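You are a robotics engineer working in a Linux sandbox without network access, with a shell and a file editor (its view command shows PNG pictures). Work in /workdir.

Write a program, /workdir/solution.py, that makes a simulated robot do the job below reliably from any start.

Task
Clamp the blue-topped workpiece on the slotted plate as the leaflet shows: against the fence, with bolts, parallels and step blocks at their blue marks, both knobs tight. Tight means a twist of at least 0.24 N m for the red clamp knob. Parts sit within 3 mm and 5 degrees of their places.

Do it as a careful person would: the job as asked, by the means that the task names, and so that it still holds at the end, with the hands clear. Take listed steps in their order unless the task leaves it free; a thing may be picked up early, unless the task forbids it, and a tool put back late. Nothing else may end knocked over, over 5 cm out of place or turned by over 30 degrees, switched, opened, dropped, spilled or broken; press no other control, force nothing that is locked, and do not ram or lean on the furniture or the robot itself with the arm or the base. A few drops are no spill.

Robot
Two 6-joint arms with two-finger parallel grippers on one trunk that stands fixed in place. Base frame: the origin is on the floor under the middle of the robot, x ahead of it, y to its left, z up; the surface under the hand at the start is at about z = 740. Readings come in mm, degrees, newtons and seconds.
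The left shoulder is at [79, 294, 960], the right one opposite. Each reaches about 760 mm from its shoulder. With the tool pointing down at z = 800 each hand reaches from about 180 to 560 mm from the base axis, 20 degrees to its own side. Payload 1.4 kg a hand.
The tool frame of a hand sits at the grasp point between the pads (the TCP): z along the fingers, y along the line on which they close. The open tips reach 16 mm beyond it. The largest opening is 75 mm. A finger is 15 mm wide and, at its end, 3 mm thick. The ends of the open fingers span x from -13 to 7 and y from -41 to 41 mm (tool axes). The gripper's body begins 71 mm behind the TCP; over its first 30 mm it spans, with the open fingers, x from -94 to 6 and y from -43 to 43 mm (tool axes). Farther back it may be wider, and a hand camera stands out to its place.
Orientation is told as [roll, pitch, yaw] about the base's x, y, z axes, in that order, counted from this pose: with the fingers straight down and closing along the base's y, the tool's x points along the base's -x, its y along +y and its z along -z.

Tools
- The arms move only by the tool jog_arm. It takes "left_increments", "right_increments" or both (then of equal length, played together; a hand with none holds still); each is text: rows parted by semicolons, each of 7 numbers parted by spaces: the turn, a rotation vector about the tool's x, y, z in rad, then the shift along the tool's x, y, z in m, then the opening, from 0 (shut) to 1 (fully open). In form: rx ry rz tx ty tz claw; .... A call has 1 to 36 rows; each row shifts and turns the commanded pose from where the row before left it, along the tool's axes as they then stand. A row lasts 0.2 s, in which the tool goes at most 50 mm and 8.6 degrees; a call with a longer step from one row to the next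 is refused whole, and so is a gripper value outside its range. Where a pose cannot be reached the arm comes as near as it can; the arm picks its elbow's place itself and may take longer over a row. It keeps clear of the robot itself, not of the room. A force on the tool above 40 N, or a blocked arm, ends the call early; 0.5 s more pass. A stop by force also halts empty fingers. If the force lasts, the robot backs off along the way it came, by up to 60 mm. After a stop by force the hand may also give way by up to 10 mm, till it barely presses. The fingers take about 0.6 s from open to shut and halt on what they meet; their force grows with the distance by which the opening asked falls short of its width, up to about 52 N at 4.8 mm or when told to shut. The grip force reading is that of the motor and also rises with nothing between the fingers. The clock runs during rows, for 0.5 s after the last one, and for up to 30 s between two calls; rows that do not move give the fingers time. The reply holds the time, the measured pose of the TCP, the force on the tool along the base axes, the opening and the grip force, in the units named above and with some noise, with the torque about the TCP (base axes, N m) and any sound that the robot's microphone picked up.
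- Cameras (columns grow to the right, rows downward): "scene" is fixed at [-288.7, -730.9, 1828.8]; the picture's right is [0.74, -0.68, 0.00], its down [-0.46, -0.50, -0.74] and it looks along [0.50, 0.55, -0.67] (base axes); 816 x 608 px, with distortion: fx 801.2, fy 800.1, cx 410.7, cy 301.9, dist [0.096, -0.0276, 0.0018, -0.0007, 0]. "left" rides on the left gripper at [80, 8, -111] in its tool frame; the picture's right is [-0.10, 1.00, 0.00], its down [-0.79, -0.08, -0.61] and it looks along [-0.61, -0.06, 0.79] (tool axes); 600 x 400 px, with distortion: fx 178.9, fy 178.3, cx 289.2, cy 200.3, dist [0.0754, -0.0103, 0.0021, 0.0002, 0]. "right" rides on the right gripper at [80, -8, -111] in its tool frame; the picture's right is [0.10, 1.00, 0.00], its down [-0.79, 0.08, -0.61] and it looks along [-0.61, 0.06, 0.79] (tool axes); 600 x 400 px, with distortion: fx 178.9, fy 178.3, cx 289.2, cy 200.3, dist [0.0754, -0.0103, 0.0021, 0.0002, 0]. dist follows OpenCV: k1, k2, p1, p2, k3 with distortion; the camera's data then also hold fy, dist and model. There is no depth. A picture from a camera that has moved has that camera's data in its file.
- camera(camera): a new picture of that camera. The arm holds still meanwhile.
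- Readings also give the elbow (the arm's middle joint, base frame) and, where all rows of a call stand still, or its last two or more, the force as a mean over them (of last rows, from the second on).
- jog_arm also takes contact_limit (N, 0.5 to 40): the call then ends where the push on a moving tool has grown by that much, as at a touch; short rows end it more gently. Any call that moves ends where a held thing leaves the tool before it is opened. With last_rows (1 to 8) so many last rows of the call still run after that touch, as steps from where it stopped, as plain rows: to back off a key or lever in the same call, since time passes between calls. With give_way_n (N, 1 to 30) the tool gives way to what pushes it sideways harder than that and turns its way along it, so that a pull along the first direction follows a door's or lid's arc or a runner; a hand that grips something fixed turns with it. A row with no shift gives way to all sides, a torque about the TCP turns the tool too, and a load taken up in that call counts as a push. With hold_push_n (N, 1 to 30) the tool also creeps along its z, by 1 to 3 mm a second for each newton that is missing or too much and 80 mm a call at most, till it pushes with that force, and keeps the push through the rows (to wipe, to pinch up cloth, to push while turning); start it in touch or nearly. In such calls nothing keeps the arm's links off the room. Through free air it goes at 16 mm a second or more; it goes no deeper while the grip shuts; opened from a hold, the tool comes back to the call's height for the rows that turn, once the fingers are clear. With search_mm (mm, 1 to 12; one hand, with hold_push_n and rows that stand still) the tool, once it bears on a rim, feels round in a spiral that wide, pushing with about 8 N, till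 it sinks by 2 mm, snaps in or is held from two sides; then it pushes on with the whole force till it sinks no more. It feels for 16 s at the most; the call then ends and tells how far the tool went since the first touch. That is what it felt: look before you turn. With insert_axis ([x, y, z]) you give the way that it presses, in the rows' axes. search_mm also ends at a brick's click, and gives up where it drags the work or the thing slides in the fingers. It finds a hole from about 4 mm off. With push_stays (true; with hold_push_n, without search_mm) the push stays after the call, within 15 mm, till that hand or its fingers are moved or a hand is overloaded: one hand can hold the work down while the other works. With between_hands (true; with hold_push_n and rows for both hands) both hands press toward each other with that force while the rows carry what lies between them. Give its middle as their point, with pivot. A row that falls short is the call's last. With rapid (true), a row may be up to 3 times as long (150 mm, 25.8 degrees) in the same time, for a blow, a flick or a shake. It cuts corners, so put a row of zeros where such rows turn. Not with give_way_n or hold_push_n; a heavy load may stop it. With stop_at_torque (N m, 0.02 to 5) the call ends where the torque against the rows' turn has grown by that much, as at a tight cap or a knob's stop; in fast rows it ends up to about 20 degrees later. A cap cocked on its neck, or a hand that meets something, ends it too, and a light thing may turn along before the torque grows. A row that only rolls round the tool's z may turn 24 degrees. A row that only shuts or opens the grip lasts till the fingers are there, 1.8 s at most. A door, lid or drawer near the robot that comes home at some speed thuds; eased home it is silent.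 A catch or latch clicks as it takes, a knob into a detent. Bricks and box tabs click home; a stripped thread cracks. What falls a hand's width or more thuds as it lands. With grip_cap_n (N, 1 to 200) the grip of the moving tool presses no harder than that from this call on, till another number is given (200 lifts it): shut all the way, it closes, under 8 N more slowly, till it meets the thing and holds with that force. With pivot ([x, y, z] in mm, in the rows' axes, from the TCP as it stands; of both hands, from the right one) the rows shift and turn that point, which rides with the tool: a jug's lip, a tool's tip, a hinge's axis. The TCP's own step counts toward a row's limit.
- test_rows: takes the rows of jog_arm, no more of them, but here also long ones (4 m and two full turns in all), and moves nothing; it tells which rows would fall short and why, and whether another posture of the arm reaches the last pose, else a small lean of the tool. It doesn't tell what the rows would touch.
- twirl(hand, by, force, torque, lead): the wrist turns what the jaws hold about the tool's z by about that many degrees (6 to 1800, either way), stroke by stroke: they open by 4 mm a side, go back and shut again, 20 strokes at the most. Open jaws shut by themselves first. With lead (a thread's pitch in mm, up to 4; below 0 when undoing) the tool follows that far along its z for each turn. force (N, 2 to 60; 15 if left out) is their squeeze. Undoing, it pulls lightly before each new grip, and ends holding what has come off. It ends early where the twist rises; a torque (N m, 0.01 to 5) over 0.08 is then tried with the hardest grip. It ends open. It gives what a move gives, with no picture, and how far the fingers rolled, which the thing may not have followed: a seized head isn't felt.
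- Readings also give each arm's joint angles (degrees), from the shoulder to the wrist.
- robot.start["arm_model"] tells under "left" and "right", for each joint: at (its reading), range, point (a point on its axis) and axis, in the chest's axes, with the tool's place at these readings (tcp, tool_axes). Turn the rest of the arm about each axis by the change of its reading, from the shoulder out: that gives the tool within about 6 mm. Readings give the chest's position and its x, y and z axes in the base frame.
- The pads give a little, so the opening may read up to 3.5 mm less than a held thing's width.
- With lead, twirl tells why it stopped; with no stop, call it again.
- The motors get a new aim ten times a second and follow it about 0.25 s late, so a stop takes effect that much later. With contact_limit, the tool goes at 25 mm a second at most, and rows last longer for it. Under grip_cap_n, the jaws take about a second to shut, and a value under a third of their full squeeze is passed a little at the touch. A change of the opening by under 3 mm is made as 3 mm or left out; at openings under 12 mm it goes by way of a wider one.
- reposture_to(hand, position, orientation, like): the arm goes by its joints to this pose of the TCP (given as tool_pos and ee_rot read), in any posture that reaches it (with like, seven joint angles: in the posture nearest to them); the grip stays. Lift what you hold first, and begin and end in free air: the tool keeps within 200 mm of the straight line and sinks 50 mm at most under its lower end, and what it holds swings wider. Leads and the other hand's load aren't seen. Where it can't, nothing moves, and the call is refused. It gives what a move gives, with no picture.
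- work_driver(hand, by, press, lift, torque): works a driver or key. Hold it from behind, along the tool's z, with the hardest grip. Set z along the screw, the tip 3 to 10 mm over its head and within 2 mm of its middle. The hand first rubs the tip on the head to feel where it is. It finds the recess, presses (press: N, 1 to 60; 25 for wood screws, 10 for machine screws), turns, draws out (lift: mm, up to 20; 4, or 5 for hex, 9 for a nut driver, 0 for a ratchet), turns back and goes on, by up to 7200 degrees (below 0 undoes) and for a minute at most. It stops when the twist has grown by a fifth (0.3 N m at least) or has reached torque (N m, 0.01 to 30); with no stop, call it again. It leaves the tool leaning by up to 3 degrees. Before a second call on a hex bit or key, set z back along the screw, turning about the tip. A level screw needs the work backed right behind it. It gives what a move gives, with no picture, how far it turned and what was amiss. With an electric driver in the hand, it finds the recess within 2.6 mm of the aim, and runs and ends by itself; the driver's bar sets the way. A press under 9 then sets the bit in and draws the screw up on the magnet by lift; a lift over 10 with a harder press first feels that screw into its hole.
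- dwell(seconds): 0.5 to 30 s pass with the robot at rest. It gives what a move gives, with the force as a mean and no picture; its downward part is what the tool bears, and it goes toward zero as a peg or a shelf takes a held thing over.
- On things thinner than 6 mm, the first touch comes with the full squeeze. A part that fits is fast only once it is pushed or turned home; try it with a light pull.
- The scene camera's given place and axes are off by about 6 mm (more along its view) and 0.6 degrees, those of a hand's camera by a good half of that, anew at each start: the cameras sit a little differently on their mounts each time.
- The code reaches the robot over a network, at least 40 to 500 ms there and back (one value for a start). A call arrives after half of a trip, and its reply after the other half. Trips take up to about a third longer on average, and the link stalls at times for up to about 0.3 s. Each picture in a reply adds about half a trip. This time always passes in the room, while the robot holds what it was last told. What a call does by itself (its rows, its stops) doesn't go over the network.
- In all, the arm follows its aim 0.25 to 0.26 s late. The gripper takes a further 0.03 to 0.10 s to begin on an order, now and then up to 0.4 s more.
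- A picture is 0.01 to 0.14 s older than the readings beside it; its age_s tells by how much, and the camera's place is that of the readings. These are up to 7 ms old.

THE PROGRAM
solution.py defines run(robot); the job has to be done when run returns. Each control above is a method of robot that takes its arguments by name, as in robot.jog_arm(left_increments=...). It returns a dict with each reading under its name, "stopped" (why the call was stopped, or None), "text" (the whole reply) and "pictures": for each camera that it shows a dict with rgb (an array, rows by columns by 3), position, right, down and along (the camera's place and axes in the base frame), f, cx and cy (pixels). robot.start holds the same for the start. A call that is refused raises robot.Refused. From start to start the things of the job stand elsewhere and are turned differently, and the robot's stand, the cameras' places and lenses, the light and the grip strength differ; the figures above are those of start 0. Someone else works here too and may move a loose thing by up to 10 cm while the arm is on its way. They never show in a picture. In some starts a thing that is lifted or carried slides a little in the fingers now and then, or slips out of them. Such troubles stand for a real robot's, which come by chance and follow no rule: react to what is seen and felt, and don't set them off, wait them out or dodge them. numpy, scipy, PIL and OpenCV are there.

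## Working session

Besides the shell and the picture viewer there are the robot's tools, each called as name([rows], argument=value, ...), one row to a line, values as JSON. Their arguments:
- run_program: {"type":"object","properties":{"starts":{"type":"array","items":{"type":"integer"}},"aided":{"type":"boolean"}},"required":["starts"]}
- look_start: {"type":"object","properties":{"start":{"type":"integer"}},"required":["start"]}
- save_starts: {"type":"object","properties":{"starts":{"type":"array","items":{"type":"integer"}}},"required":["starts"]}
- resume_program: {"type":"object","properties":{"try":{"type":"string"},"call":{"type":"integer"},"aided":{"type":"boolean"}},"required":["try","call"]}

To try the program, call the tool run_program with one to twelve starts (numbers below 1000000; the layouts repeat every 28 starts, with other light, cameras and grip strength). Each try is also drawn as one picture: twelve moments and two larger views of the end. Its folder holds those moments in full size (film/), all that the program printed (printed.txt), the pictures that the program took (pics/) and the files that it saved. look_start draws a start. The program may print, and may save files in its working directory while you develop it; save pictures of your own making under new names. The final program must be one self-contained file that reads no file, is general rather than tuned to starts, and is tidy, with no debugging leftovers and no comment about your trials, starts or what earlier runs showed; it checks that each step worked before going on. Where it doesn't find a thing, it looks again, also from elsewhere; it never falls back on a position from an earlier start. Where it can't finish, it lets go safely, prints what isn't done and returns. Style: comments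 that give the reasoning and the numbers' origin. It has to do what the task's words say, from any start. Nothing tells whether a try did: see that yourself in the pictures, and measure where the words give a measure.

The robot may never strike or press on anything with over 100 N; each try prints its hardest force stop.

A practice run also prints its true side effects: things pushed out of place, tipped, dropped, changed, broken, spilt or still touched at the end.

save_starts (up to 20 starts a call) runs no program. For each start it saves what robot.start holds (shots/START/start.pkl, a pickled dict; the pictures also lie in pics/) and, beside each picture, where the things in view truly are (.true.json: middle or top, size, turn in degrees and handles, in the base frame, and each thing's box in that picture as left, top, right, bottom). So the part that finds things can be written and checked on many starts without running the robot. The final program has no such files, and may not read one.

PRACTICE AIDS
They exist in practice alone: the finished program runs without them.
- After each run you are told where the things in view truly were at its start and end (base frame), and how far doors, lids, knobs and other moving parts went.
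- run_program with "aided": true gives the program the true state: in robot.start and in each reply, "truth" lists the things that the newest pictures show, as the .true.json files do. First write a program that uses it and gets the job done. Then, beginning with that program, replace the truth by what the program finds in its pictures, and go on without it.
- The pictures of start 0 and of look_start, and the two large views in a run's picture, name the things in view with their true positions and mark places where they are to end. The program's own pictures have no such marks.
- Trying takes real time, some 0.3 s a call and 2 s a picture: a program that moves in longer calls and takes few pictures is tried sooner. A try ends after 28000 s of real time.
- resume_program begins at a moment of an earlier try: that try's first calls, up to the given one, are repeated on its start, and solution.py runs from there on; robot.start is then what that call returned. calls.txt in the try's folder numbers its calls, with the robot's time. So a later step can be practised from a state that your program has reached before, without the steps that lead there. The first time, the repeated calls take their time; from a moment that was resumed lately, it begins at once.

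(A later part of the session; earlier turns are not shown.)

```bash
cd /workdir && ls && cat src/85_handler.py
```

```text
build.py
cal1.py
cal2.py
cal3.py
dbg.txt
dev.py
drift.py
drift2.py
ds.py
ed.py
exp
fin.py
fing1.py
geo.py
holds.py
kin.py
lib0.py
mis.sh
mont.py
pics
plot.py
ql.py
rect.py
resume.py
runs
shots
sl.sh
solution.py
src
start0
sv.py
t_407.py
t_a.py
t_alias.py
t_asg.py
t_asg2.py
t_beam.py
t_bolt.py
t_close.py
t_crowd.py
t_edge.py
t_edge2.py
t_ent.py
t_faces.py
t_far.py
t_far2.py
t_far3.py
t_far4.py
t_final.py
t_find.py
t_fing.py
t_fing2.py
t_fric.py
t_front.py
t_inplace.py
t_insp.py
t_knob.py
t_load.py
t_loose.py
t_moved.py
t_one.py
t_org.py
t_ph.py
t_plan.py
t_rests.py
t_rev.py
t_rim.py
t_shows.py
t_shows2.py
t_skew.py
t_slide.py
t_slips.py
t_state.py
tab.py
td.py
tmp
tv.py
vis0.py


# ---------------------------------------------------------------- handling parts

class Handler:
    """Takes parts up and sets them down, and checks each move in the hand's camera."""

    PAD_MIDDLE = np.array([0, 0, 8.0])
    HELD = 0.2  # the share of its outline that a held part shows at least
    # Where a part catches on a rim, it is tried at these offsets (mm) along and across the
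    # camera's line of sight; along it, the picture tells least.
    OFFSETS = [(0, 0), (0, 0), (1, 0), (-1, 0), (0, 0.8), (0, -0.8), (2, 0), (-2, 0)]

    def __init__(self, rig, scout):
        self.rig, self.scout, self.bench = rig, scout, rig.bench

    def track(self, thing, arm, sideways=2.0, height=0.3):
        """Renew a thing's pose from where the hand is; Mishap if it has gone."""
        view, kind = self.rig.snap(arm), thing.kind
        # With the plate out of sight, the calibration errs by some 0.5 % of the distance from it.
        drift = 0 if view.locked else norm(thing.middle[:2]) / 200
        doubt = flat_doubt(thing.pose, np.hypot(sideways, drift), 2, np.hypot(height, drift))
        sighting = Sighting([view], kind, thing.pose, doubt, self.bench.solids([thing]))
        if sighting.fit.count < 15:
            return  # it is out of sight, so the fingers will have to tell
        # A part scores 0.6 even in a poor picture, and bare table next to nothing.
        if sighting.contrast + sighting.fit.support < max(0.55 - 0.1 * len(thing.not_at), 0.3):
            thing.not_at.append(thing.pose)
            # At first it has most likely been moved; after that, the view may be to blame.
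            raise (arm.fail if thing.not_at[1:] else Mishap)(f"a {kind.name} is not where it was expected")
        thing.pose = thing.last_known = sighting.pose

    def fit_load(self, arm, view, slide, sideways):
        """Fit the load in a picture. Its weight may have drawn it down by about `slide`."""
        down = np.r_[-arm.tool[Z, :3] * [1, 0, 1], 0, 0, 0]
        spread = np.c_[np.diag([sideways, 0.4, 0.5, 1, 1 + slide / 4, 1.5]), slide * down]
        pad = shift(*self.PAD_MIDDLE)
        basis = jacobian(lambda x: pad @ twist(spread @ x) @ inv(pad) @ arm.hold, np.zeros(7))
        return Fit([view], arm.load.kind.solid, arm.tool @ arm.hold, basis, self.bench.solids())

    def see_load(self, arm, fresh=False):
        """Check how the load sits in the fingers; returns whether it has slid.

        One picture tells little about depth, so a hold that still fits is left as it is.
        """
        view, kind = self.rig.snap(arm), arm.load.kind
        fit, loose = self.fit_load(arm, view, 0, 0.7), self.fit_load(arm, view, 3, 2 if fresh else 0.7)
        if loose.support * loose.count > 1.12 * fit.support * fit.count + 4:
            fit = loose
        if fit.support < self.HELD:
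            raise Mishap(f"a {kind.name} does not sit in the fingers as it should")
        gap = untwist(inv(arm.tool @ arm.hold) @ fit.pose)
        slid = gap @ fit.information @ gap > 25
        if fresh or slid:
            arm.hold = inv(arm.tool) @ fit.pose
        return slid

    def feel_load(self, arm, pose, doubt):
        """The load bears on what would carry it at `pose`. With its height known to within
        `doubt`, one picture tells its place, and so the hold, much better."""
        kind, view = arm.load.kind, self.rig.snap(arm)
        guess = arm.tool @ arm.hold
        error = kind.solid.lowest(pose) - kind.solid.lowest(guess)
        error -= np.clip(error, -doubt, doubt)
        # The error lies mostly along the line of sight, unless that is nearly level.
        sight = unit(kind.middle(guess) - view.eye)
        guess = shift(*error * sight[:2] * sight[Z] / max(sight[Z] ** 2, 0.25), error) @ guess
        fit = Fit([view], kind.solid, guess, flat_doubt(guess, 1.5, 1, 0.15, 0.4), self.bench.solids())
        if fit.support > self.HELD:
            arm.hold = inv(arm.tool) @ fit.pose

    def headroom(self, arm, tool, relief):
        """How far the hand and its load must rise from `tool` to clear all that lies round."""
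        heights = np.arange(20, 90, 5)
        tools = raised(tool, heights)
        clear = self.rig.room(arm, relief, tools, 8) >= 12
        reach = np.isfinite(comfort(arm.joints(tools), 2))
        return heights[reach & clear].min(initial=heights[reach].max(initial=35))

    def opening_for(self, thing, tool, width):
        """The opening that leaves the fingers most room, inside and outside."""
        skin = apply(inv(tool) @ thing.pose, thing.kind.skin)
        width = 2 * abs(skin[on_finger(skin, 1), Y]).max(initial=width / 2)
        openings = np.minimum(width + np.array([6, 8, 10, 13, 16]), MAX_OPENING)
        outside = self.bench.relief([thing]).hand_room(np.repeat(tool[None], 5, 0), openings, 0.3)
        return openings[np.minimum(outside + 1, (openings - width) / 2).argmax()]

    def straddle(self, thing, move):
        """Bring the open fingers down on both sides of a thing; returns the tool's aim."""
        arm, kind = move.arm, thing.kind
        grasp = inv(thing.pose) @ move.start @ inv(move.hold)  # the tool's pose in the part's frame
        tool = thing.pose @ grasp
        arm.grip(self.opening_for(thing, tool, move.width))
        height = self.headroom(arm, tool, self.bench.relief(floor=CRUISE))
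        self.rig.travel(arm, arm.joints(raised(tool, height)))
        self.track(thing, arm)
        # The last look is taken with the fingertips just above the part.
        tip = apply(tool, np.array([[0, 0, FINGER_TIP]]))[0, Z]
        above = np.clip(apply(thing.pose, kind.solid.corners)[:, Z].max() + 6 - tip, 10, height)
        arm.line(raised(thing.pose @ grasp, above), 8)
        self.track(thing, arm)
        tool = thing.pose @ grasp
        sideways = np.clip((arm.opening - move.width) / 6, 0.7, 1.3)
        arm.settle(raised(tool, above), [sideways, sideways, 3, 1.5, 1.5, 1.5], self.PAD_MIDDLE)
        arm.line(raised(tool, 1), 5, free=False)
        slack = np.array([1.2, 1.2, 0.7, 1.5, 1.5, 1.5]) + stretch(arm.q) * np.array([0.6, 0.6, 1.5, 0, 0, 0])
        arm.settle(tool, slack, self.PAD_MIDDLE)
        if (short := -arm.miss(tool, self.PAD_MIDDLE)[Z]) > 2:
            arm.sink(self.PAD_MIDDLE, short - 2, 2)
        if arm.miss(tool, self.PAD_MIDDLE)[Z] < -2.5:
            raise arm.fail(f"the fingers did not get down round a {kind.name}")
        return tool

    def close(self, thing, move):
        move.arm.grip(0)
        if not -4.5 < move.arm.opening - move.width < 2.5:
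            raise move.arm.fail(f"the fingers missed a {thing.kind.name}")

    def grasp(self, thing, move):
        arm, tool = move.arm, self.straddle(thing, move)
        # Closing squares the part to the pads and centres it; along them it stays where it was.
        slip = untwist(inv(arm.tool) @ tool) * [1, 0, 1, 0, 1, 0]
        self.close(thing, move)
        arm.load, arm.hold, arm.width = thing, twist(slip) @ move.hold, move.width
        thing.pose = None

    def lift(self, arm):
        """Go up until the hand and its load are clear: straight, if the arm can."""
        start = arm.tool
        height = self.headroom(arm, start, self.bench.relief(floor=CRUISE))
        if joint_room(arm.joints(raised(start, np.linspace(0, height, 6)))).min() > 0.5:
            arm.line(raised(start, height), 7, free=False)
        else:
            arm.sink(self.PAD_MIDDLE, -height, 0)
        if arm.load and height >= 30 and (arm.tool - start)[Z, 3] < height / 4:
            self.abandon(arm, start @ arm.hold)

    def abandon(self, arm, pose):
        """Let go of a load that holds the hand down. It is caught, or no loose part at all."""
        thing = arm.load
        self.let_go(arm, pose)
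        thing.not_at += [pose] * 3
        raise arm.fail(f"a {thing.kind.name} does not come free")

    def carry(self, arm, pose):
        """Bring the load to a clear height over a pose."""
        for _ in range(3):
            tool = pose @ inv(arm.hold)
            if np.isinf(comfort(arm.joints(tool), 2)):
                raise Mishap(f"the {arm.name} arm cannot bring a {arm.load.kind.name} there")
            self.rig.travel(arm, arm.joints(raised(tool, self.headroom(arm, tool, self.bench.relief()))))
            if not self.see_load(arm):
                break
        if self.bench.relief().hand_room((pose @ inv(arm.hold))[None], arm.opening + 6, -0.5) < 0:
            raise Mishap(f"a {arm.load.kind.name} has slid too far in the fingers")

    def height(self, arm, pose):
        """How far the load is above a pose."""
        return (arm.tool @ arm.hold - pose)[Z, 3]

    def approach(self, arm, pose, least, most, slack=0.4, lean=1.0):
        """Line the load up above a pose, then let it sink to between `least` and `most` below it.

        A plain move ends up to 3 mm off, so it aims higher than the trims, which must not let
        the load touch either.
        """
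        arm.line(arm.up_the_arc(pose @ inv(arm.hold), arm.hold[:3, 3], 6), 6)
        if (height := self.height(arm, pose)) < 2.5:
            arm.sink(arm.hold[:3, 3], height - 2.5, -2)
        for leeway in (1, 1.4, 1.8):
            self.see_load(arm)
            point, tool = arm.hold[:3, 3], pose @ inv(arm.hold)
            hover, sideways = arm.up_the_arc(tool, point, 4.3), leeway * slack
            if arm.settle(hover, [sideways, sideways, 2.2, lean, lean, leeway], point, on_arc=True):
                break
        arm.sink(point, self.height(arm, pose) + least, most - least)

    def push(self, arm, pose):
        """Press the load straight towards a pose; returns by how much it stays short.

        The arm is so soft that 10 mm make only 2 N sideways and 5 N downward.
        """
        tool = pose @ inv(arm.hold)
        arm.line(tool, 3, free=False)
        return arm.miss(tool, arm.hold[:3, 3])[:3]

    def insert(self, arm, mouth, depth):
        """Lower the load by `depth` into its hole or onto its bolt, which it meets at `mouth`."""
        self.carry(arm, mouth)
        sight = unit(arm.tool @ arm.model.mount()[:, 2] * [1, 1, 0, 0])[:3]
        for offset in np.array(self.OFFSETS) @ [sight, np.cross([0, 0, 1], sight)]:
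            pose = shift(*offset) @ mouth
            self.approach(arm, pose, 1.5, 3.5)
            # Sinking on aslant would jam it; now that it is guided, a straight push will do.
            self.push(arm, raised(pose, -8))
            if self.height(arm, pose) < -2:
                self.push(arm, raised(pose, -depth - 4))
                if self.height(arm, pose) < -0.6 * depth:
                    return
            self.feel_load(arm, mouth, 1)
        raise arm.fail(f"a {arm.load.kind.name} would not go in")

    def lower(self, arm, pose):
        """Press the load lightly down to a pose, and check that it has got there."""
        for press in (3, 7):
            self.push(arm, raised(pose, -press))
            if self.height(arm, pose) < 3:
                return
        raise arm.fail(f"a {arm.load.kind.name} does not go all the way down")

    def touch_down(self, arm, pose, slack):
        """Stand the load, which is above it, on a flat support; returns how far off it lands."""
        self.approach(arm, pose, -1, 4, slack, 1.8)
        if self.height(arm, pose) > 4.5:  # all it might meet is 9 mm high or more
            raise arm.fail(f"a {arm.load.kind.name} met something before it was down")
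        self.feel_load(arm, pose, 0)
        return norm((arm.tool @ arm.hold - pose)[:2, 3])

    def put(self, arm, pose):
        """Stand the load at a pose, lifting it again as long as it lands too far off."""
        for allowed in (0.9, 1.1, 1.3, 1.5):
            if self.touch_down(arm, pose, 0.5) < allowed:
                return

    def let_go(self, arm, pose):
        """Let go of the load, which then rests at about `pose`, and lift the hand off it."""
        arm.relax()
        thing = arm.load
        thing.pose = arm.tool @ arm.hold
        arm.grip(self.opening_for(thing, arm.tool, arm.width))
        arm.load = None
        thing.pose = thing.last_known = shift(*(thing.pose - pose)[:2, 3]) @ pose
        self.lift(arm)

    def release(self, arm, pose):
        """Let go of the load and see where it has come to rest."""
        thing = arm.load
        self.let_go(arm, pose)
        self.track(thing, arm, 1.5, 0.15)

    def fetch(self, thing, target):
        """Take a thing in a grasp that suits the stop that `target()` makes; returns the move."""
        for _ in range(6):
            self.scout.locate(thing)
            stop = target()
            move = plan(self.rig, thing, stop)
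            self.grasp(thing, move)
            self.lift(move.arm)
            self.see_load(move.arm, fresh=True)
            if move.target is stop:
                return move
            self.carry(move.arm, move.end)
            self.touch_down(move.arm, move.end, 1.5)
            level = thing.kind.levelled(move.end)[0]
            self.release(move.arm, raised(level, TABLE - thing.kind.solid.lowest(level)))
        raise Mishap(f"a {thing.kind.name} could not be brought into a fit grasp")

    def set_aside(self, arm):
        """Put the load down on a free spot of the table, however it sits in the fingers."""
        thing, relief = arm.load, self.bench.relief()
        self.lift(arm)
        spots = table_spots(self.rig, thing.kind, arm.tool[:3, 3])
        poses = np.array([shift(*spot) @ turn(Z, heading) @ rest @ same for spot in spots
                          for heading in range(0, 360, 30) for rest in thing.kind.rests
                          for same in thing.kind.symmetry])
        tools = poses @ inv(arm.hold)
        cost = comfort(arm.joints(tools)) + 6 * tools[:, Z, Z] - poses[:, Z, Z]
        best = np.argsort(cost)[:min(60, np.isfinite(cost).sum())]
        if not len(best):
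            raise Mishap(f"there is nowhere to put a {thing.kind.name} down")
        # If it has slid up between the fingers, it must be let go just above the table.
        gaps = np.arange(0, 40, 2)
        room = np.array([relief.hand_room(raised(tools[best], gap), arm.opening + 6) for gap in gaps])
        lowest = np.where(room.max(0) > 1, gaps[(room > 1).argmax(0)], 99)
        choice = (cost[best] + lowest).argmin()
        tool = raised(tools[best[choice]], lowest[choice])
        self.rig.travel(arm, arm.joints(raised(tool, self.headroom(arm, tool, relief))))
        self.rig.snap(arm)
        arm.line(raised(tool, -1), 5, free=False)
        self.let_go(arm, poses[best[choice]])

    def recover(self):
        """After a mishap: empty the hands safely and take them clear."""
        for arm in self.rig.arms:
            if arm.load:
                arm.grip(0)
                pose = arm.tool @ arm.hold
                if arm.opening < 2.5:
                    arm.load.pose = arm.load.last_known = pose  # the search begins where it fell
                    arm.load = None
                elif in_slot(arm.load.kind, pose):
                    self.let_go(arm, pose)
                else:
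                    self.set_aside(arm)
            elif arm.claw == 0:
                arm.grip(arm.opening + 10)
            if abs(arm.q - PARKED).max() > 10:
                self.lift(arm)

    def withdraw(self):
        """End with empty hands, well clear of the work."""
        for _ in range(3):
            with contextlib.suppress(Mishap):
                self.recover()
                for arm in self.rig.arms:
                    self.rig.travel(arm, PARKED)
                return
```

```bash
cd /workdir && cat src/50_arm.py && cat exp/force.py
```

```text
# ---------------------------------------------------------------- where a hand truly is

def gravity_load(q):
    """Rough torques (N m) that the arm's weight puts on shoulder, elbow and wrist."""
    upper, lower, hand = np.moveaxis(np.radians(np.cumsum(q[..., 1:4], -1)), -1, 0)
    wrist = 1.8 * np.sin(hand)
    elbow = wrist + 5.4 * np.sin(lower - 0.24)
    return np.stack([elbow + 9.3 * np.sin(upper), elbow, wrist], -1)


def friction(q):
    """By how many degrees each joint trails its command; most of all the loaded shoulder."""
    return np.array([0.2, 0.35 + 0.045 * abs(gravity_load(q)[0]), 0.4, 0.28, 0.43, 0.37])


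class Calibration:
    """Kalman filter for the difference between an arm's readings and its true pose.

    Every picture that shows the plate or the fingers refines it. What the model leaves
    unexplained goes into a local term, which fades as the joints move on.
    """

    BASE, OFFSET, CAMERA = slice(0, 6), slice(6, 12), slice(12, 18)
    SAG, LASH, LOCAL = slice(18, 21), slice(21, 27), slice(27, 33)
    LOCAL_SPREAD = np.array([0.07, 0.07, 0.07, 0.12, 0.12, 0.12])
    FLOOR = np.diag([0.1, 0.1, 0.1, 0.03, 0.03, 0.03]) ** 2  # no picture is trusted beyond this
    ROUGH_PLATE = shift(430, 0, 740 - TABLE)

    def __init__(self, side):
        self.side = side
        self.state = np.zeros(33)
        self.state[self.SAG] = 0.05, 0.02, 0.25
        self.state[self.LASH] = -0.12, 0, 0, 0, -0.05, 0
        self.covariance = np.diag(np.r_[
            200, 200, 10, 0.3, 0.3, 3,
            0.3, 1.5, 1.5, 3, 3, 3,
            2, 2, 4.5, 0.3, 0.3, 0.3,
            0.03, 0.05, 0.15,
            0.08, 0.02, 0.02, 0.03, 0.05, 0.05,
            self.LOCAL_SPREAD] ** 2)

    def base(self, state=None):
        return twist((self.state if state is None else state)[self.BASE]) @ inv(self.ROUGH_PLATE)

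    def mount(self, state=None):
        state = self.state if state is None else state
        return CAMERA_MOUNT[self.side] @ twist(state[self.CAMERA])

    def error(self, q, play, state):
        sag = np.zeros(np.shape(q))
        sag[..., 1:4] = state[self.SAG] * gravity_load(q)
        return state[self.OFFSET] + state[self.LOCAL] + state[self.LASH] * play + sag

    def tool(self, q, play=0, state=None):
        state = self.state if state is None else state
        return self.base(state) @ forward(q + self.error(q, play, state), self.side)

    def joints(self, tool, play=0):
        """The readings at which the tool truly is at the given pose or poses."""
        true = backward(inv(self.base()) @ tool, self.side)
        return true - self.error(true - self.error(true, play, self.state), play, self.state)

    def fade(self, travel):
        keep = np.ones(len(self.state))
        keep[self.LOCAL] = np.exp(-travel / 80)
        self.state *= keep
        self.covariance *= np.outer(keep, keep)
        fresh = (1 - keep[self.LOCAL] ** 2) * self.LOCAL_SPREAD ** 2
        self.covariance[self.LOCAL, self.LOCAL] += np.diag(fresh)

    def doubt(self, predict):
        """One-sigma twists of a predicted pose, as the columns of a matrix."""
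        slope = jacobian(predict, self.state)
        return np.linalg.cholesky(slope @ self.covariance @ slope.T + self.FLOOR)

    def absorb(self, predict, pose, information):
        """Take in a measured pose; `predict` gives that pose for any state."""
        noise = inv(information + 1e-4 * np.eye(6)) + self.FLOOR
        state = self.state
        for _ in range(3):
            slope = jacobian(predict, state)
            gain = self.covariance @ slope.T @ inv(slope @ self.covariance @ slope.T + noise)
            miss = untwist(inv(predict(state)) @ pose) + slope @ (state - self.state)
            state = self.state + gain @ miss
        self.state = state
        self.covariance = self.covariance - gain @ slope @ self.covariance
        self.covariance = (self.covariance + self.covariance.T) / 2


# ---------------------------------------------------------------- driving an arm

class Mishap(Exception):
    """A step did not go as planned; the message tells how."""


class Arm:
    """Drives one arm in joint space, making up for the friction in its joints.

    A joint stays put until its command leads by its `friction`, and then moves in jerks of a
    few tenths of a degree. So moves add that lead, and `settle` trims what is left.
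    """

    FROM_REST = np.array([0.9, 1.1, 0.9, 0.8, 0.75, 0.7])  # the share of it that a trim needs
    JERK = 0.1
    MOST_BIAS = np.array([1, 2, 2, 3, 3, 1.5])  # a step block held far out bends a joint so far
    # The elbow is no use for trimming: near full reach it turns far for little effect.
    SUBSETS = grid([0, 1], [0, 1], [0], [0, 1], [0, 1], [0, 1])[1:].astype(bool)
    SHOULDER_LIFT = 1  # the joint that moves a hand most nearly up and down

    def __init__(self, robot, name):
        self.robot, self.name = robot, name
        self.side = 1 if name == "left" else -1
        self.model = Calibration(self.side)
        self.q, self.play = None, np.zeros(6)
        self.read(robot.start)
        self.command = self.q.copy()
        self.lead = np.zeros(6)  # from -1 to 1: which way each joint's friction is taken up
        self.bias = np.zeros(6)  # what the command needs besides, mostly for weight
        self.claw = min(self.opening / MAX_OPENING, 1.0)
        self.load, self.hold = None, None  # the thing in the fingers and its pose there
        self.width = 0.0  # its width; the pads give, so the opening reads less
        self.brown = np.zeros(3)  # the table's colour in this hand's camera
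        self.failures = []  # the joint angles at which something has gone wrong
        self.gaps = np.zeros((0, 10))  # equations for the gap between readings and camera places

    def read(self, reply):
        self.reply = reply
        self.opening = reply[self.name + "_grip_width"]
        # The joint angles are rounded to 0.1 degrees; the tool's pose tells them more finely.
        q = np.delete(reply[self.name + "_joint angles"], 2)
        pose = shift(*reply[self.name + "_tool_pos"])
        pose[:3, :3] = Rotation.from_euler("xyz", reply[self.name + "_ee_rot"], True).as_matrix()
        self.note(q, pose @ FINGERS_DOWN, 30)

    def note(self, q, pose, trust):
        """Take new joint angles, drawn towards a pose of the tool; the more, the less `trust`."""
        weight = np.array([10, 10, 10, 18, 18, 18])
        slope = jacobian(lambda x: forward(x, self.side), q) * weight[:, None]
        miss = untwist(inv(forward(q, self.side)) @ pose) * weight
        q = q + np.linalg.solve(slope.T @ slope + trust ** 2 * np.eye(6), slope.T @ miss)
        if self.q is not None:
            self.model.fade(abs(q - self.q).sum())
            self.play = (self.play + (q - self.q) / 0.15).clip(-1, 1)
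        self.q = q

    def fail(self, message):
        """A mishap that the present posture may be to blame for."""
        self.failures.append(self.q)
        return Mishap(message)

    def distrust(self, q):
        """A cost for postures like those that have failed before."""
        return sum(2.5 * np.exp(-(abs(np.nan_to_num(q) - bad).max(-1) / 15) ** 2) for bad in self.failures)

    @property
    def tool(self):
        return self.model.tool(self.q, self.play)

    @property
    def shoulder(self):
        return apply(self.model.base(), SHOULDER[None] * [1, self.side, 1])[0]

    def joints(self, tool):
        return self.model.joints(tool, self.play)

    def steps(self, path):
        poses = forward(np.array(path), self.side)
        return untwist(inv(poses[:-1]) @ poses[1:])

    def send(self, commands):
        """Play rows of joint commands."""
        path = [self.command]
        for command, step in zip(commands, self.steps([self.command, *commands])):
            # A row may go 50 mm and 8.6 degrees.
            parts = int(max(norm(step[:3]) / 46, norm(step[3:]) / 8)) + 1
            path += list(np.linspace(path[-1], command, parts + 1)[1:])
        for first in range(1, len(path), 36):
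            chunk = path[first:first + 36]
            steps = self.steps([self.command, *chunk])
            rows = [[*np.radians(step[3:]), *step[:3] / 1000, self.claw] for step in steps]
            text = "; ".join(" ".join(f"{number:.8f}" for number in row) for row in rows)
            try:
                self.read(self.robot.jog_arm(**{self.name + "_increments": text}))
            except self.robot.Refused as refusal:
                raise Mishap(f"a move of the {self.name} arm was refused") from refusal
            self.command = np.array(chunk[-1])
            if self.reply["stopped"] or "out of reach" in self.reply["text"]:
                raise self.halt(f"the {self.name} arm was stopped ({self.reply['stopped'] or 'out of reach'})")

    def synchronise(self):
        """Tell the robot its commanded pose outright; as a sum of rows it creeps by millimetres."""
        pose = forward(self.command, self.side)
        angles = Rotation.from_matrix((pose @ FINGERS_DOWN)[:3, :3]).as_euler("xyz", True)
        with contextlib.suppress(self.robot.Refused):
            self.read(self.robot.reposture_to(
                hand=self.name, position=pose[:3, 3].tolist(), orientation=angles.tolist(),
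                like=np.insert(self.command, 2, 0).tolist()))

    def halt(self, message):
        """After a move that ended early, start afresh from where the arm is."""
        self.command, self.lead, self.bias = self.q.copy(), np.zeros(6), np.zeros(6)
        self.synchronise()
        return self.fail(message)

    def rows(self, waypoints, step):
        """Joint commands through the waypoints, at most `step` mm or step / 5 degrees a row."""
        path = [self.q]
        for goal in waypoints:
            start = path[-1]
            moves = self.steps(np.linspace(start, goal, 9))
            size = max(norm(moves[:, :3], axis=1).max(), 5 * norm(moves[:, 3:], axis=1).max())
            path += list(np.linspace(start, goal, int(8 * size / step) + 2)[1:])
        commands = []
        for before, after in zip(path, path[1:]):
            self.lead = (self.lead + (after - before) / 0.15).clip(-1, 1)
            commands.append(after + self.bias + self.lead * friction(after))
        return commands

    def follow(self, waypoints, step=30, free=True):
        """Go through joint waypoints. Moves in free air also teach the bias."""
        commands = self.rows(waypoints, step)
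        self.send(commands + commands[-1:])
        if free:
            if norm(self.steps([self.q, waypoints[-1]]) * [1, 1, 1, 5, 5, 5]) > 40:
                raise self.halt(f"the {self.name} arm fell short of its aim")
            self.bias = (self.bias + 0.7 * (waypoints[-1] - self.q)).clip(-self.MOST_BIAS, self.MOST_BIAS)

    def line(self, goal, step=12, free=True):
        """Go straight to a tool pose."""
        start = self.tool
        move = untwist(inv(start) @ goal)
        shares = np.linspace(0, 1, int(norm(move * [1, 1, 1, 3, 3, 3]) / 12) + 2)[1:]
        path = self.joints(np.array([start @ twist(move * share) for share in shares]))
        if joint_room(path).min() < 0:
            raise Mishap(f"a pose is out of the {self.name} arm's reach")
        self.follow(path, step, free)

    def miss(self, goal, point):
        """Shift of a point of the tool, and turn, that would bring the tool to `goal`."""
        now = self.tool
        turned = untwist(goal @ inv(now))[3:]
        return np.r_[apply(goal, point[None])[0] - apply(now, point[None])[0], turned]

    def slope(self, point, q):
        """Shift of a point of the tool, and turn, for a degree of each joint; in the columns."""
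        axes = np.kron(np.eye(2), self.model.tool(q)[:3, :3])
        return axes @ jacobian(lambda x: self.model.tool(x) @ shift(*point), q)

    def settle(self, goal, slack, point, on_arc=False):
        """Trim the joints until a point of the tool is within `slack` (a twist) of the goal.

        Each joint that is moved adds a jerk's worth of scatter, so the fewest and gentlest
        joints that can take up the error are used, and the slack grows from trim to trim. With
        `on_arc`, the sideways error is counted from the arc that `sink` will follow. Returns
        whether the tool was there already.
        """
        slope, across = self.slope(point, self.q), np.eye(6)
        if on_arc:
            across[:, Z] = -slope[:, self.SHOULDER_LIFT] / slope[Z, self.SHOULDER_LIFT]
        across /= np.array(slack)[:, None]
        slope = across @ slope
        for trims in range(10):
            miss = across @ self.miss(goal, point)
            options = []
            for used in self.SUBSETS:
                change = np.zeros(6)
                few = slope[:, used]
                change[used] = np.linalg.solve(few.T @ few + np.eye(used.sum()), few.T @ miss)
                scatter = (few ** 2).sum() * self.JERK ** 2
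                options.append((((miss - slope @ change) ** 2).sum() + scatter, change))
            left, change = min(options, key=lambda option: option[0])
            if abs(miss).max() < 1 + 0.07 * trims or left > 0.85 * miss @ miss:
                return trims == 0
            change = change.clip(-2, 2).round(3)
            lead = np.where(change == 0, self.lead, np.sign(change))
            aim = self.command + 0.85 * change + (lead - self.lead) * self.FROM_REST * friction(self.q)
            self.lead = lead
            self.send([aim, aim])
            if (abs(aim - self.q - self.bias) > friction(self.q) + 1.5).any():
                self.relax()  # something holds the hand back; trims would only wind the arm up
                break
        return False

    def relax(self):
        """Stop pressing, so that the hand does not spring when it comes free."""
        self.lead = np.zeros(6)
        self.send([self.q + self.bias])

    def up_the_arc(self, tool, point, height):
        """The pose from which `sink` lowers a point of the tool by `height`, to the pose `tool`."""
        q = self.joints(tool)
        q[self.SHOULDER_LIFT] += height / self.slope(point, q)[Z, self.SHOULDER_LIFT]
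        return self.model.tool(q, self.play)

    def sink(self, point, distance, spare):
        """Lower a point of the tool by `distance` at least, aiming `spare` further; or raise it.

        Only one joint turns. The way is a little aslant, but the other joints, eased of their
        lead, stay stuck, so no jerk leads off it. If it ends short, some more lead tells a touch
        from a stuck joint.
        """
        def height():
            return self.tool[Z] @ np.r_[point, 1]

        joint, way, level = self.SHOULDER_LIFT, np.sign(distance + spare), height() - distance
        per_mm = -1 / self.slope(point, self.q)[Z, joint]
        aim = self.command - self.lead * self.FROM_REST * friction(self.q)
        aim[joint] = (self.q + self.bias + way * friction(self.q))[joint] + per_mm * (distance + spare)
        self.lead = way * np.eye(6)[joint]
        self.send([*np.linspace(self.command, aim, int(abs(distance + spare) / 2) + 3)[1:], aim])
        for _ in range(2):
            if way * (height() - level) > 0:
                self.send([self.command + 0.3 * self.lead] * 2)

    def grip(self, opening):
        """Set the fingers' opening and give them time to get there."""
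        self.claw = float(np.clip(opening / MAX_OPENING, 0, 1))
        self.send([self.command] * 2)

    def picture(self):
        """A new picture. It comes without readings, but its camera's place tells whether the arm
        has crept on since the last."""
        picture = self.robot.camera(camera=self.name)["pictures"][self.name]
        pose = shift(*picture["position"])
        axes = np.c_[picture["right"], picture["down"], picture["along"]]
        pose[:3, :3] = Rotation.from_matrix(axes).as_matrix()
        tool = forward(self.q, self.side)
        gap = untwist(inv(tool) @ pose @ inv(CAMERA_MOUNT[self.side]))
        # Up to 4 mm of the gap are steady, partly in the tool's axes and partly in the base's.
        terms = np.c_[np.eye(6), np.r_[tool[:3, :3].T, np.zeros((3, 3))]]
        self.gaps = np.r_[self.gaps, np.c_[terms, gap]]
        steady = terms @ np.linalg.lstsq(self.gaps[:, :-1], self.gaps[:, -1], rcond=None)[0]
        self.note(self.q, tool @ twist(gap - steady), 2)
        return picture
_so=Job.screw_on;_st=dict(n=0,ph=0)
def _key(job): return int(round(job.rig.arms[0].robot.start['left_tool_pos'][0]*10))
def _sow(self,knob,goal):
    end=np.sign(goal[Y,3])
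    if not _st['n'] and end==(1 if _key(self)%3 else -1):
        _st['n']=1;strap=self.placed[STRAP,end];g=strap.goal;strap.goal=shift(y=-4*end)@g
        dbg('PRINT hook: displacing strap',end)
        try: self.slide_back(strap)
        finally: strap.goal=g
    _so(self,knob,goal)
Job.screw_on=_sow
_wrap(Job,'slide_back',lambda s,r,t:dbg('PRINT slide_back',P6(t.pose),'err %.1f'%t.error(),vs_truth(s.rig,t)))
_ls=Job.lay_strap
def _lsw(self,thing,goal):
    if not _st['ph'] and _key(self)%2:
        _st['ph']=1;dbg('PRINT hook: phantom')
        thing.pose=shift(-28,138,-13)@turn(X,90)@shift(z=-5)
        loc,tr=self.scout.locate,self.handler.track
        self.scout.locate=lambda *a:None;self.handler.track=lambda t,arm,*a:self.rig.snap(arm)
        try: self.fetch(thing,goal,tilt=25)
        finally: del self.scout.locate,self.handler.track
        dbg('PRINT hook: phantom came free?!')
    _ls(self,thing,goal)
Job.lay_strap=_lsw
```

```bash
cd /workdir && grep -E "^PRINT|^Traceback|ABANDON" runs/056_start392/dbg.txt | cut -c1-150 | head -30; grep -hE "^PRINT" runs/05[0-5]_*/dbg.txt | grep -i stopped | sed 's/[0-9.]\+/N/g' | cut -c1-170 | sort | uniq -c | sort -rn | head -20; cat src/90_job.py
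```

```text
PRINT Mishap: a parallel is not where it was expected. t=549
PRINT hook: phantom
PRINT Mishap: the left arm was stopped (stopped in row 5 (left hand): the force on the tool passed its limit at 43 N (the readings are from after the 
PRINT Mishap: the left arm was stopped (stopped in row 5 (left hand): the force on the tool passed its limit at 42 N (the readings are from after the 
PRINT Mishap: the left arm was stopped (stopped in row 5 (left hand): the force on the tool passed its limit at 41 N (the readings are from after the 
PRINT Mishap: the left arm was stopped (stopped in row 6 (left hand): the force on the tool passed its limit at 44 N (the readings are from after the 
PRINT Mishap: the left arm was stopped (stopped in row 6 (left hand): the force on the tool passed its limit at 40 N (the readings are from after the 
PRINT Mishap: the left arm was stopped (stopped in row 6 (left hand): the force on the tool passed its limit at 40 N (the readings are from after the 
PRINT Mishap: the left arm was stopped (stopped in row 6 (left hand): the force on the tool passed its limit at 42 N (the readings are from after the 
PRINT Mishap: the left arm was stopped (stopped in row 6 (left hand): the force on the tool passed its limit at 40 N (the readings are from after the 
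PRINT Mishap: the left arm was stopped (stopped in row 6 (left hand): the force on the tool passed its limit at 46 N (the readings are from after the 
PRINT Mishap: the left arm was stopped (stopped in row 7 (left hand): the force on the tool passed its limit at 49 N (the readings are from after the 
PRINT Not done: a strap could not be put in its place; strap not placed; strap not placed; washer not placed; washer not placed; knob not placed; knob
     15 PRINT Mishap: the left arm was stopped (stopped in row N (left hand): the held thing left the tool; the commanded pose is now the measured one)N t=N
      3 PRINT Mishap: the right arm was stopped (stopped in row N (right hand): the held thing left the tool; the commanded pose is now the measured one)N t=N


# ---------------------------------------------------------------- the job

def lengthwise(x, y, z, end=1):
    """A pose on the plate with the part's x along the slots, pointing to the plate's `end`."""
    return shift(x, y, z) @ turn(Z, 90 * end)


def nearest(poses, pose):
    return poses[norm(untwist(inv(pose) @ poses), axis=1).argmin()]


class Undone(Exception):
    """A part that was in its place has been moved, so an earlier step is due again."""


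class Job:
    """The leaflet's steps. Heights follow from the parts' sizes, places from the blue marks."""

    # For each attempt at a step, in mm; the task allows 3, and measuring errs by up to 0.5.
    SLACKS = (1.8, 1.8, 2.0, 2.0, 2.2, 2.2, 2.4, 2.4, 2.6, 2.6)
    # A washer will follow its bolt. A block is aimed 0.7 mm outward, to leave its strap room.
    EXTRA_SLACK = {WASHER: 1.5, BLOCK: -0.4}
    HELD_DOWN_BY = {PARALLEL: WORKPIECE, WORKPIECE: STRAP, BLOCK: STRAP}  # till then they lie loose
    # The workpiece with the fence behind it, as one thing to be pinched.
    PAIR = Kind("workpiece", WORKPIECE.solid, None, None, turns(1), [],
                [Pinch(shift(y=-7), 64, (-9, 9, 2, 12))])

    def __init__(self, robot):
        self.rig = Rig(robot)
        self.bench, self.scout = self.rig.bench, Scout(self.rig)
        self.handler = Handler(self.rig, self.scout)
        self.placed = {}  # (kind, end of the plate) -> thing

    def fetch(self, thing, pose, **wishes):
        """Take a thing up for a pose; returns the arm and the pose's equal that suits the grasp."""
        kind = thing.kind
        move = self.handler.fetch(thing, lambda: Stop(self.rig, kind, pose @ kind.symmetry,
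                                                      self.bench.relief([thing]), **wishes))
        return move.arm, move.end

    def take_in_place(self, thing, goal, **wishes):
        """Grip a part that has only to be shifted; returns the same as `fetch`."""
        kind = thing.kind
        stop = Stop(self.rig, kind, thing.pose @ kind.symmetry, self.bench.relief([thing]),
                    [shift(*kind.middle(goal) - thing.middle)], **wishes)
        move = Move(stop, stop).feasible()
        self.handler.grasp(thing, move)
        return move.arm, nearest(goal @ kind.symmetry, move.start)

    def stand(self, thing, goal):
        """Stand a part on the plate or on the parallels, coming down well clear of the fence."""
        if thing.nearly_placed():
            arm, pose = self.take_in_place(thing, goal, tilt=30)
        else:
            arm, pose = self.fetch(thing, goal, tilt=30)
            self.handler.carry(arm, shift(-4) @ pose)
            arm.line(shift(-4, 0, 9) @ pose @ inv(arm.hold), 5)
        self.handler.put(arm, pose)
        self.handler.release(arm, pose)

    def enter_slot(self, thing, goal):
        """Stand a bolt in the end pocket and work its head under the slot's lips."""
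        handler, way = self.handler, -LAND_END - 11 - goal[Y, 3]
        arm, pose = self.fetch(thing, goal, tilt=30, closing=Y,
                               moves=[shift(y=y) for y in np.linspace(way - 5, 0, 5)[:-1]])
        mouth = shift(y=way) @ pose
        handler.carry(arm, shift(y=-5) @ mouth)
        handler.push(arm, shift(0, -5, 6) @ mouth)
        # The head has only 0.6 mm of play to each side, but pressed against the land's end it
        # snaps in as it is drawn past. It trails the soft arm by some 5 mm.
        for aside in (8, -11, 13, -13):
            handler.touch_down(arm, shift(y=-1.8) @ mouth, 0.5)
            sweep = ((0, 7), (-aside, 7), (aside, 7), (-aside / 2, 7), (0, 10), (0, 15))
            tools = np.array([shift(x, y, -0.7) @ mouth @ inv(arm.hold) for x, y in sweep])
            arm.follow(arm.joints(tools), 2, free=False)
            if (arm.tool @ arm.hold - mouth)[Y, 3] > 4.5:
                return arm, pose
            handler.push(arm, shift(y=-9) @ mouth)
        raise arm.fail("a bolt would not enter the slot")

    def slide_in(self, thing, goal):
        """Bring a bolt to its mark. Gripped, it would tilt the soft wrist and wedge in the slot,
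        so one open finger, leaning back, pushes it along with its very tip."""
        handler = self.handler
        if in_slot(BOLT, thing.pose):
            self.scout.review([thing], 4)
            arm, pose = self.take_in_place(thing, goal, closing=Y)
        else:
            arm, pose = self.enter_slot(thing, goal)
        tool = pose @ inv(arm.hold)
        tool = raised(tool, 3 - (tool[Z] @ HAND_OUTLINE[:2].T).min())
        way = (arm.tool - tool)[Y, 3]
        ahead = -np.sign(way) * 6  # at this opening the bolt trails the hand's middle by 6 mm
        arm.grip(20)
        arm.load, thing.pose = None, shift(y=way) @ pose
        leaning = about(goal[:3, 3] * [1, 1, 0], turn(X, 0.8 * ahead)) @ tool
        for y in np.linspace(way, ahead, int(abs(way) / 15) + 2):
            arm.line(shift(y=y) @ leaning, 5)
            lag = arm.miss(shift(y=y) @ leaning, handler.PAD_MIDDLE)[Y]
            thing.pose = shift(y=y - lag - ahead) @ pose
            if abs(lag) > 10:
                raise Mishap("a bolt sticks in the slot")
        arm.line(tool, 4)
        self.rig.snap(arm)
        arm.settle(tool, [1.5, 0.5, 2, 1, 1.5, 2], handler.PAD_MIDDLE)
        for opening in (6, 20):  # closing centres it
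            arm.grip(opening)
        handler.lift(arm)
        thing.pose = pose
        handler.track(thing, arm, 1.5, 0.15)

    def plug_in(self, thing, goal):
        """Set the fence's pins into their holes."""
        arm, pose = self.fetch(thing, goal, tilt=30)
        self.handler.insert(arm, raised(pose, 10), 10)
        self.handler.lower(arm, pose)
        self.handler.release(arm, pose)

    def seat(self, thing, goal):
        """Stand the workpiece just short of the fence, then pinch the two together."""
        handler = self.handler
        self.stand(thing, shift(-1.8) @ goal)
        thing.pose = nearest(thing.pose @ WORKPIECE.symmetry, goal)
        stop = Stop(self.rig, self.PAIR, goal[None], self.bench.relief([thing]))
        move = Move(stop, stop).feasible()
        handler.straddle(thing, move)
        handler.close(thing, move)
        thing.pose = shift(y=thing.pose[Y, 3]) @ goal
        move.arm.grip(MAX_OPENING)
        handler.lift(move.arm)
        handler.track(thing, move.arm, 1.5, 0.15)

    def bolt_tip(self, goal):
        bolt = self.placed[BOLT, np.sign(goal[Y, 3])]
        self.scout.review([bolt])
        return apply(bolt.pose, np.array([[0, 0, 78]]))[0]

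    def lay_strap(self, thing, goal):
        """Lower a strap over its bolt, well clear of the block's top step, then back onto the
        step below."""
        handler, tip, end = self.handler, self.bolt_tip(goal), np.sign(goal[Y, 3])
        self.check_loose_parts()
        # Its heel keeps 2 mm off the top step, which begins 13.5 mm beyond the block's middle.
        excess = end * (goal[Y, 3] - self.placed[BLOCK, end].middle[Y]) + 35 + 2 - 13.5
        goal = shift(y=-end * np.clip(excess, 0, 1)) @ goal
        if thing.nearly_placed():
            arm, pose = self.take_in_place(thing, goal, tilt=25)
        else:
            arm, pose = self.fetch(thing, goal, tilt=25)
            inward = shift(tip[X], -3 * end) @ pose
            handler.insert(arm, raised(inward, tip[Z] - goal[Z, 3]), 12)
            handler.lower(arm, raised(inward, 7))
        handler.put(arm, shift(tip[X] / 2) @ pose)
        handler.release(arm, pose)

    def lay_washer(self, thing, goal):
        """Lower a washer over its bolt and let it drop the last bit, for the fingers' sake."""
        handler, tip = self.handler, self.bolt_tip(goal)
        arm, pose = self.fetch(thing, shift(*tip[:2], goal[Z, 3] + 4), tilt=25)
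        handler.insert(arm, raised(pose, tip[Z] - goal[Z, 3] - 4), 11)
        handler.release(arm, raised(pose, -4))

    def slide_back(self, strap):
        """Under its knob a strap cannot be lifted, but it can be slid to its place."""
        self.scout.review([strap])
        if strap.error() > 1.5:
            arm, pose = self.take_in_place(strap, strap.goal, tilt=25)
            tool = raised(pose, 0.5) @ inv(arm.hold)
            arm.line(tool, 3, free=False)
            arm.settle(tool, [0.6, 0.6, 1.2, 1.5, 1.5, 1], arm.hold[:3, 3])
            self.handler.release(arm, pose)

    def screw_on(self, knob, goal):
        """Set a knob on its bolt, down which it slides by 8 mm to the thread, and wind it tight."""
        handler, strap = self.handler, self.placed[STRAP, np.sign(goal[Y, 3])]
        if knob.near_goal() and knob.pose[Z, Z] > 0.9:
            self.scout.review([knob], height=1.5)
            if knob.pose[Z, 3] < goal[Z, 3] + 1:  # it is tight, but something is off its place
                Winder(handler, knob, goal).loosen()
            self.slide_back(strap)
        else:
            arm, pose = self.fetch(knob, shift(*self.bolt_tip(goal)), tilt=20)
            handler.insert(arm, pose, 8)
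            handler.let_go(arm, raised(pose, -8))
            handler.track(knob, arm, 0.8, 0.5)
        Winder(handler, knob, goal).tighten()
        # While it is loose, the bolt rubs along the strap's slot and may work it off its place.
        self.scout.review([strap])
        if strap.error() > 2.5:
            raise Mishap(f"a strap has crept {strap.error():.1f} mm off its place")

    def steps(self):
        for end in (1, -1):
            yield BOLT, end, lengthwise(0, end * BOLT_Y, SLOT_FLOOR), self.slide_in
        yield FENCE, 0, lengthwise(FENCE_X, 0, -10), self.plug_in
        for end in (-1, 1):
            yield PARALLEL, end, lengthwise(-12.2, end * PARALLEL_Y, 0), self.stand
        # The strap that is tightened first draws the workpiece 0.7 mm its way.
        yield WORKPIECE, 0, lengthwise(0, 0.7, 16), self.seat
        for end in (-1, 1):
            yield BLOCK, end, lengthwise(0, end * 78.2, 0, end), self.stand
        for end in (-1, 1):
            yield STRAP, end, lengthwise(0, end * 55, 36, end), self.lay_strap
        for end in (-1, 1):
            yield WASHER, end, shift(*self.placed[BOLT, end].pose[:2, 3], 46), self.lay_washer
        for end in (-1, 1):
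            yield KNOB, end, shift(0, end * BOLT_Y, 50), self.screw_on

    def check_loose_parts(self, closely=False):
        """Strike off the placed parts that lay loose and have been moved; Undone if there are any."""
        before = len(self.placed)
        for key, thing in list(self.placed.items()):
            covers = [t for t in self.bench.things if t.kind is self.HELD_DOWN_BY.get(thing.kind)]
            if covers and not any(t.near_goal() and norm(t.middle - thing.middle) < 70 for t in covers):
                if not self.scout.still_there(thing, closely):
                    print(f"Mishap: a {thing.kind.name} is no longer in its place.")
                    del self.placed[key]
        if len(self.placed) < before:
            raise Undone

    def take_stock(self, thing, slack):
        """After a mishap: empty the hands and see what has become of the parts. Returns whether
        the thing has come to rest in its place anyway."""
        self.handler.recover()
        self.scout.locate(thing)
        self.check_loose_parts(closely=True)
        # The workpiece and the knobs take more than placing.
        return thing.kind not in (WORKPIECE, KNOB) and thing.near_goal() and thing.error() < slack

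    def do(self, kind, end, goal, skill):
        """Carry out one step, and again after a mishap, each time with a little more slack."""
        free = [t for t in self.bench.things if t.kind is kind and t not in self.placed.values()]
        thing = min(free, key=lambda t: np.inf if t.pose is None else norm(t.middle - goal[:3, 3]))
        upset, thing.goal = thing.goal is not None, goal
        for slack in np.add(self.SLACKS, self.EXTRA_SLACK.get(kind, 0)):
            try:
                if not (upset and self.take_stock(thing, slack)):
                    skill(thing, goal)
                shows = kind is KNOB or self.scout.review([thing])
                self.check_loose_parts()
                if not shows:
                    raise Mishap(f"a {kind.name} does not show in its place")
                if thing.error() > slack:
                    raise Mishap(f"a {kind.name} is {thing.error():.1f} mm off its place")
                self.placed[kind, end] = thing
                return
            except Mishap as mishap:
                print(f"Mishap: {mishap}.")
                upset = True
        raise Mishap(f"a {kind.name} could not be put in its place")

    def build(self):
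        """Always do the first step that is not done; of 14, a few may come round again."""
        for _ in range(24):
            due = next((step for step in self.steps() if step[:2] not in self.placed), None)
            if due is None:
                return
            with contextlib.suppress(Undone):
                self.do(*due)

    def inspect(self):
        """Measure the clamp once more, since tightening may have shifted something. Bolts and
        washers are hidden by now; they are where their knobs are."""
        for side in (-1, 1):
            parts = [thing for (kind, end), thing in self.placed.items()
                     if end * side >= 0 and kind in (WORKPIECE, BLOCK, STRAP, KNOB)]
            self.scout.review(parts)
            for thing in parts:
                if thing.error() > 3:
                    raise Mishap(f"a {thing.kind.name} is {thing.error():.1f} mm off its place")

    def run(self):
        faults = []
        try:
            self.scout.survey()
            self.build()
            self.inspect()
        except Exception as trouble:  # whatever ends the job, the hands must still let go
            faults.append(str(trouble))
        self.handler.withdraw()
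        faults += [f"{thing.kind.name} not placed" for thing in self.bench.things
                   if thing not in self.placed.values()]
        print(f"Not done: {'; '.join(faults)}." if faults else "The workpiece is clamped.")


def run(robot):
    Job(robot).run()
```

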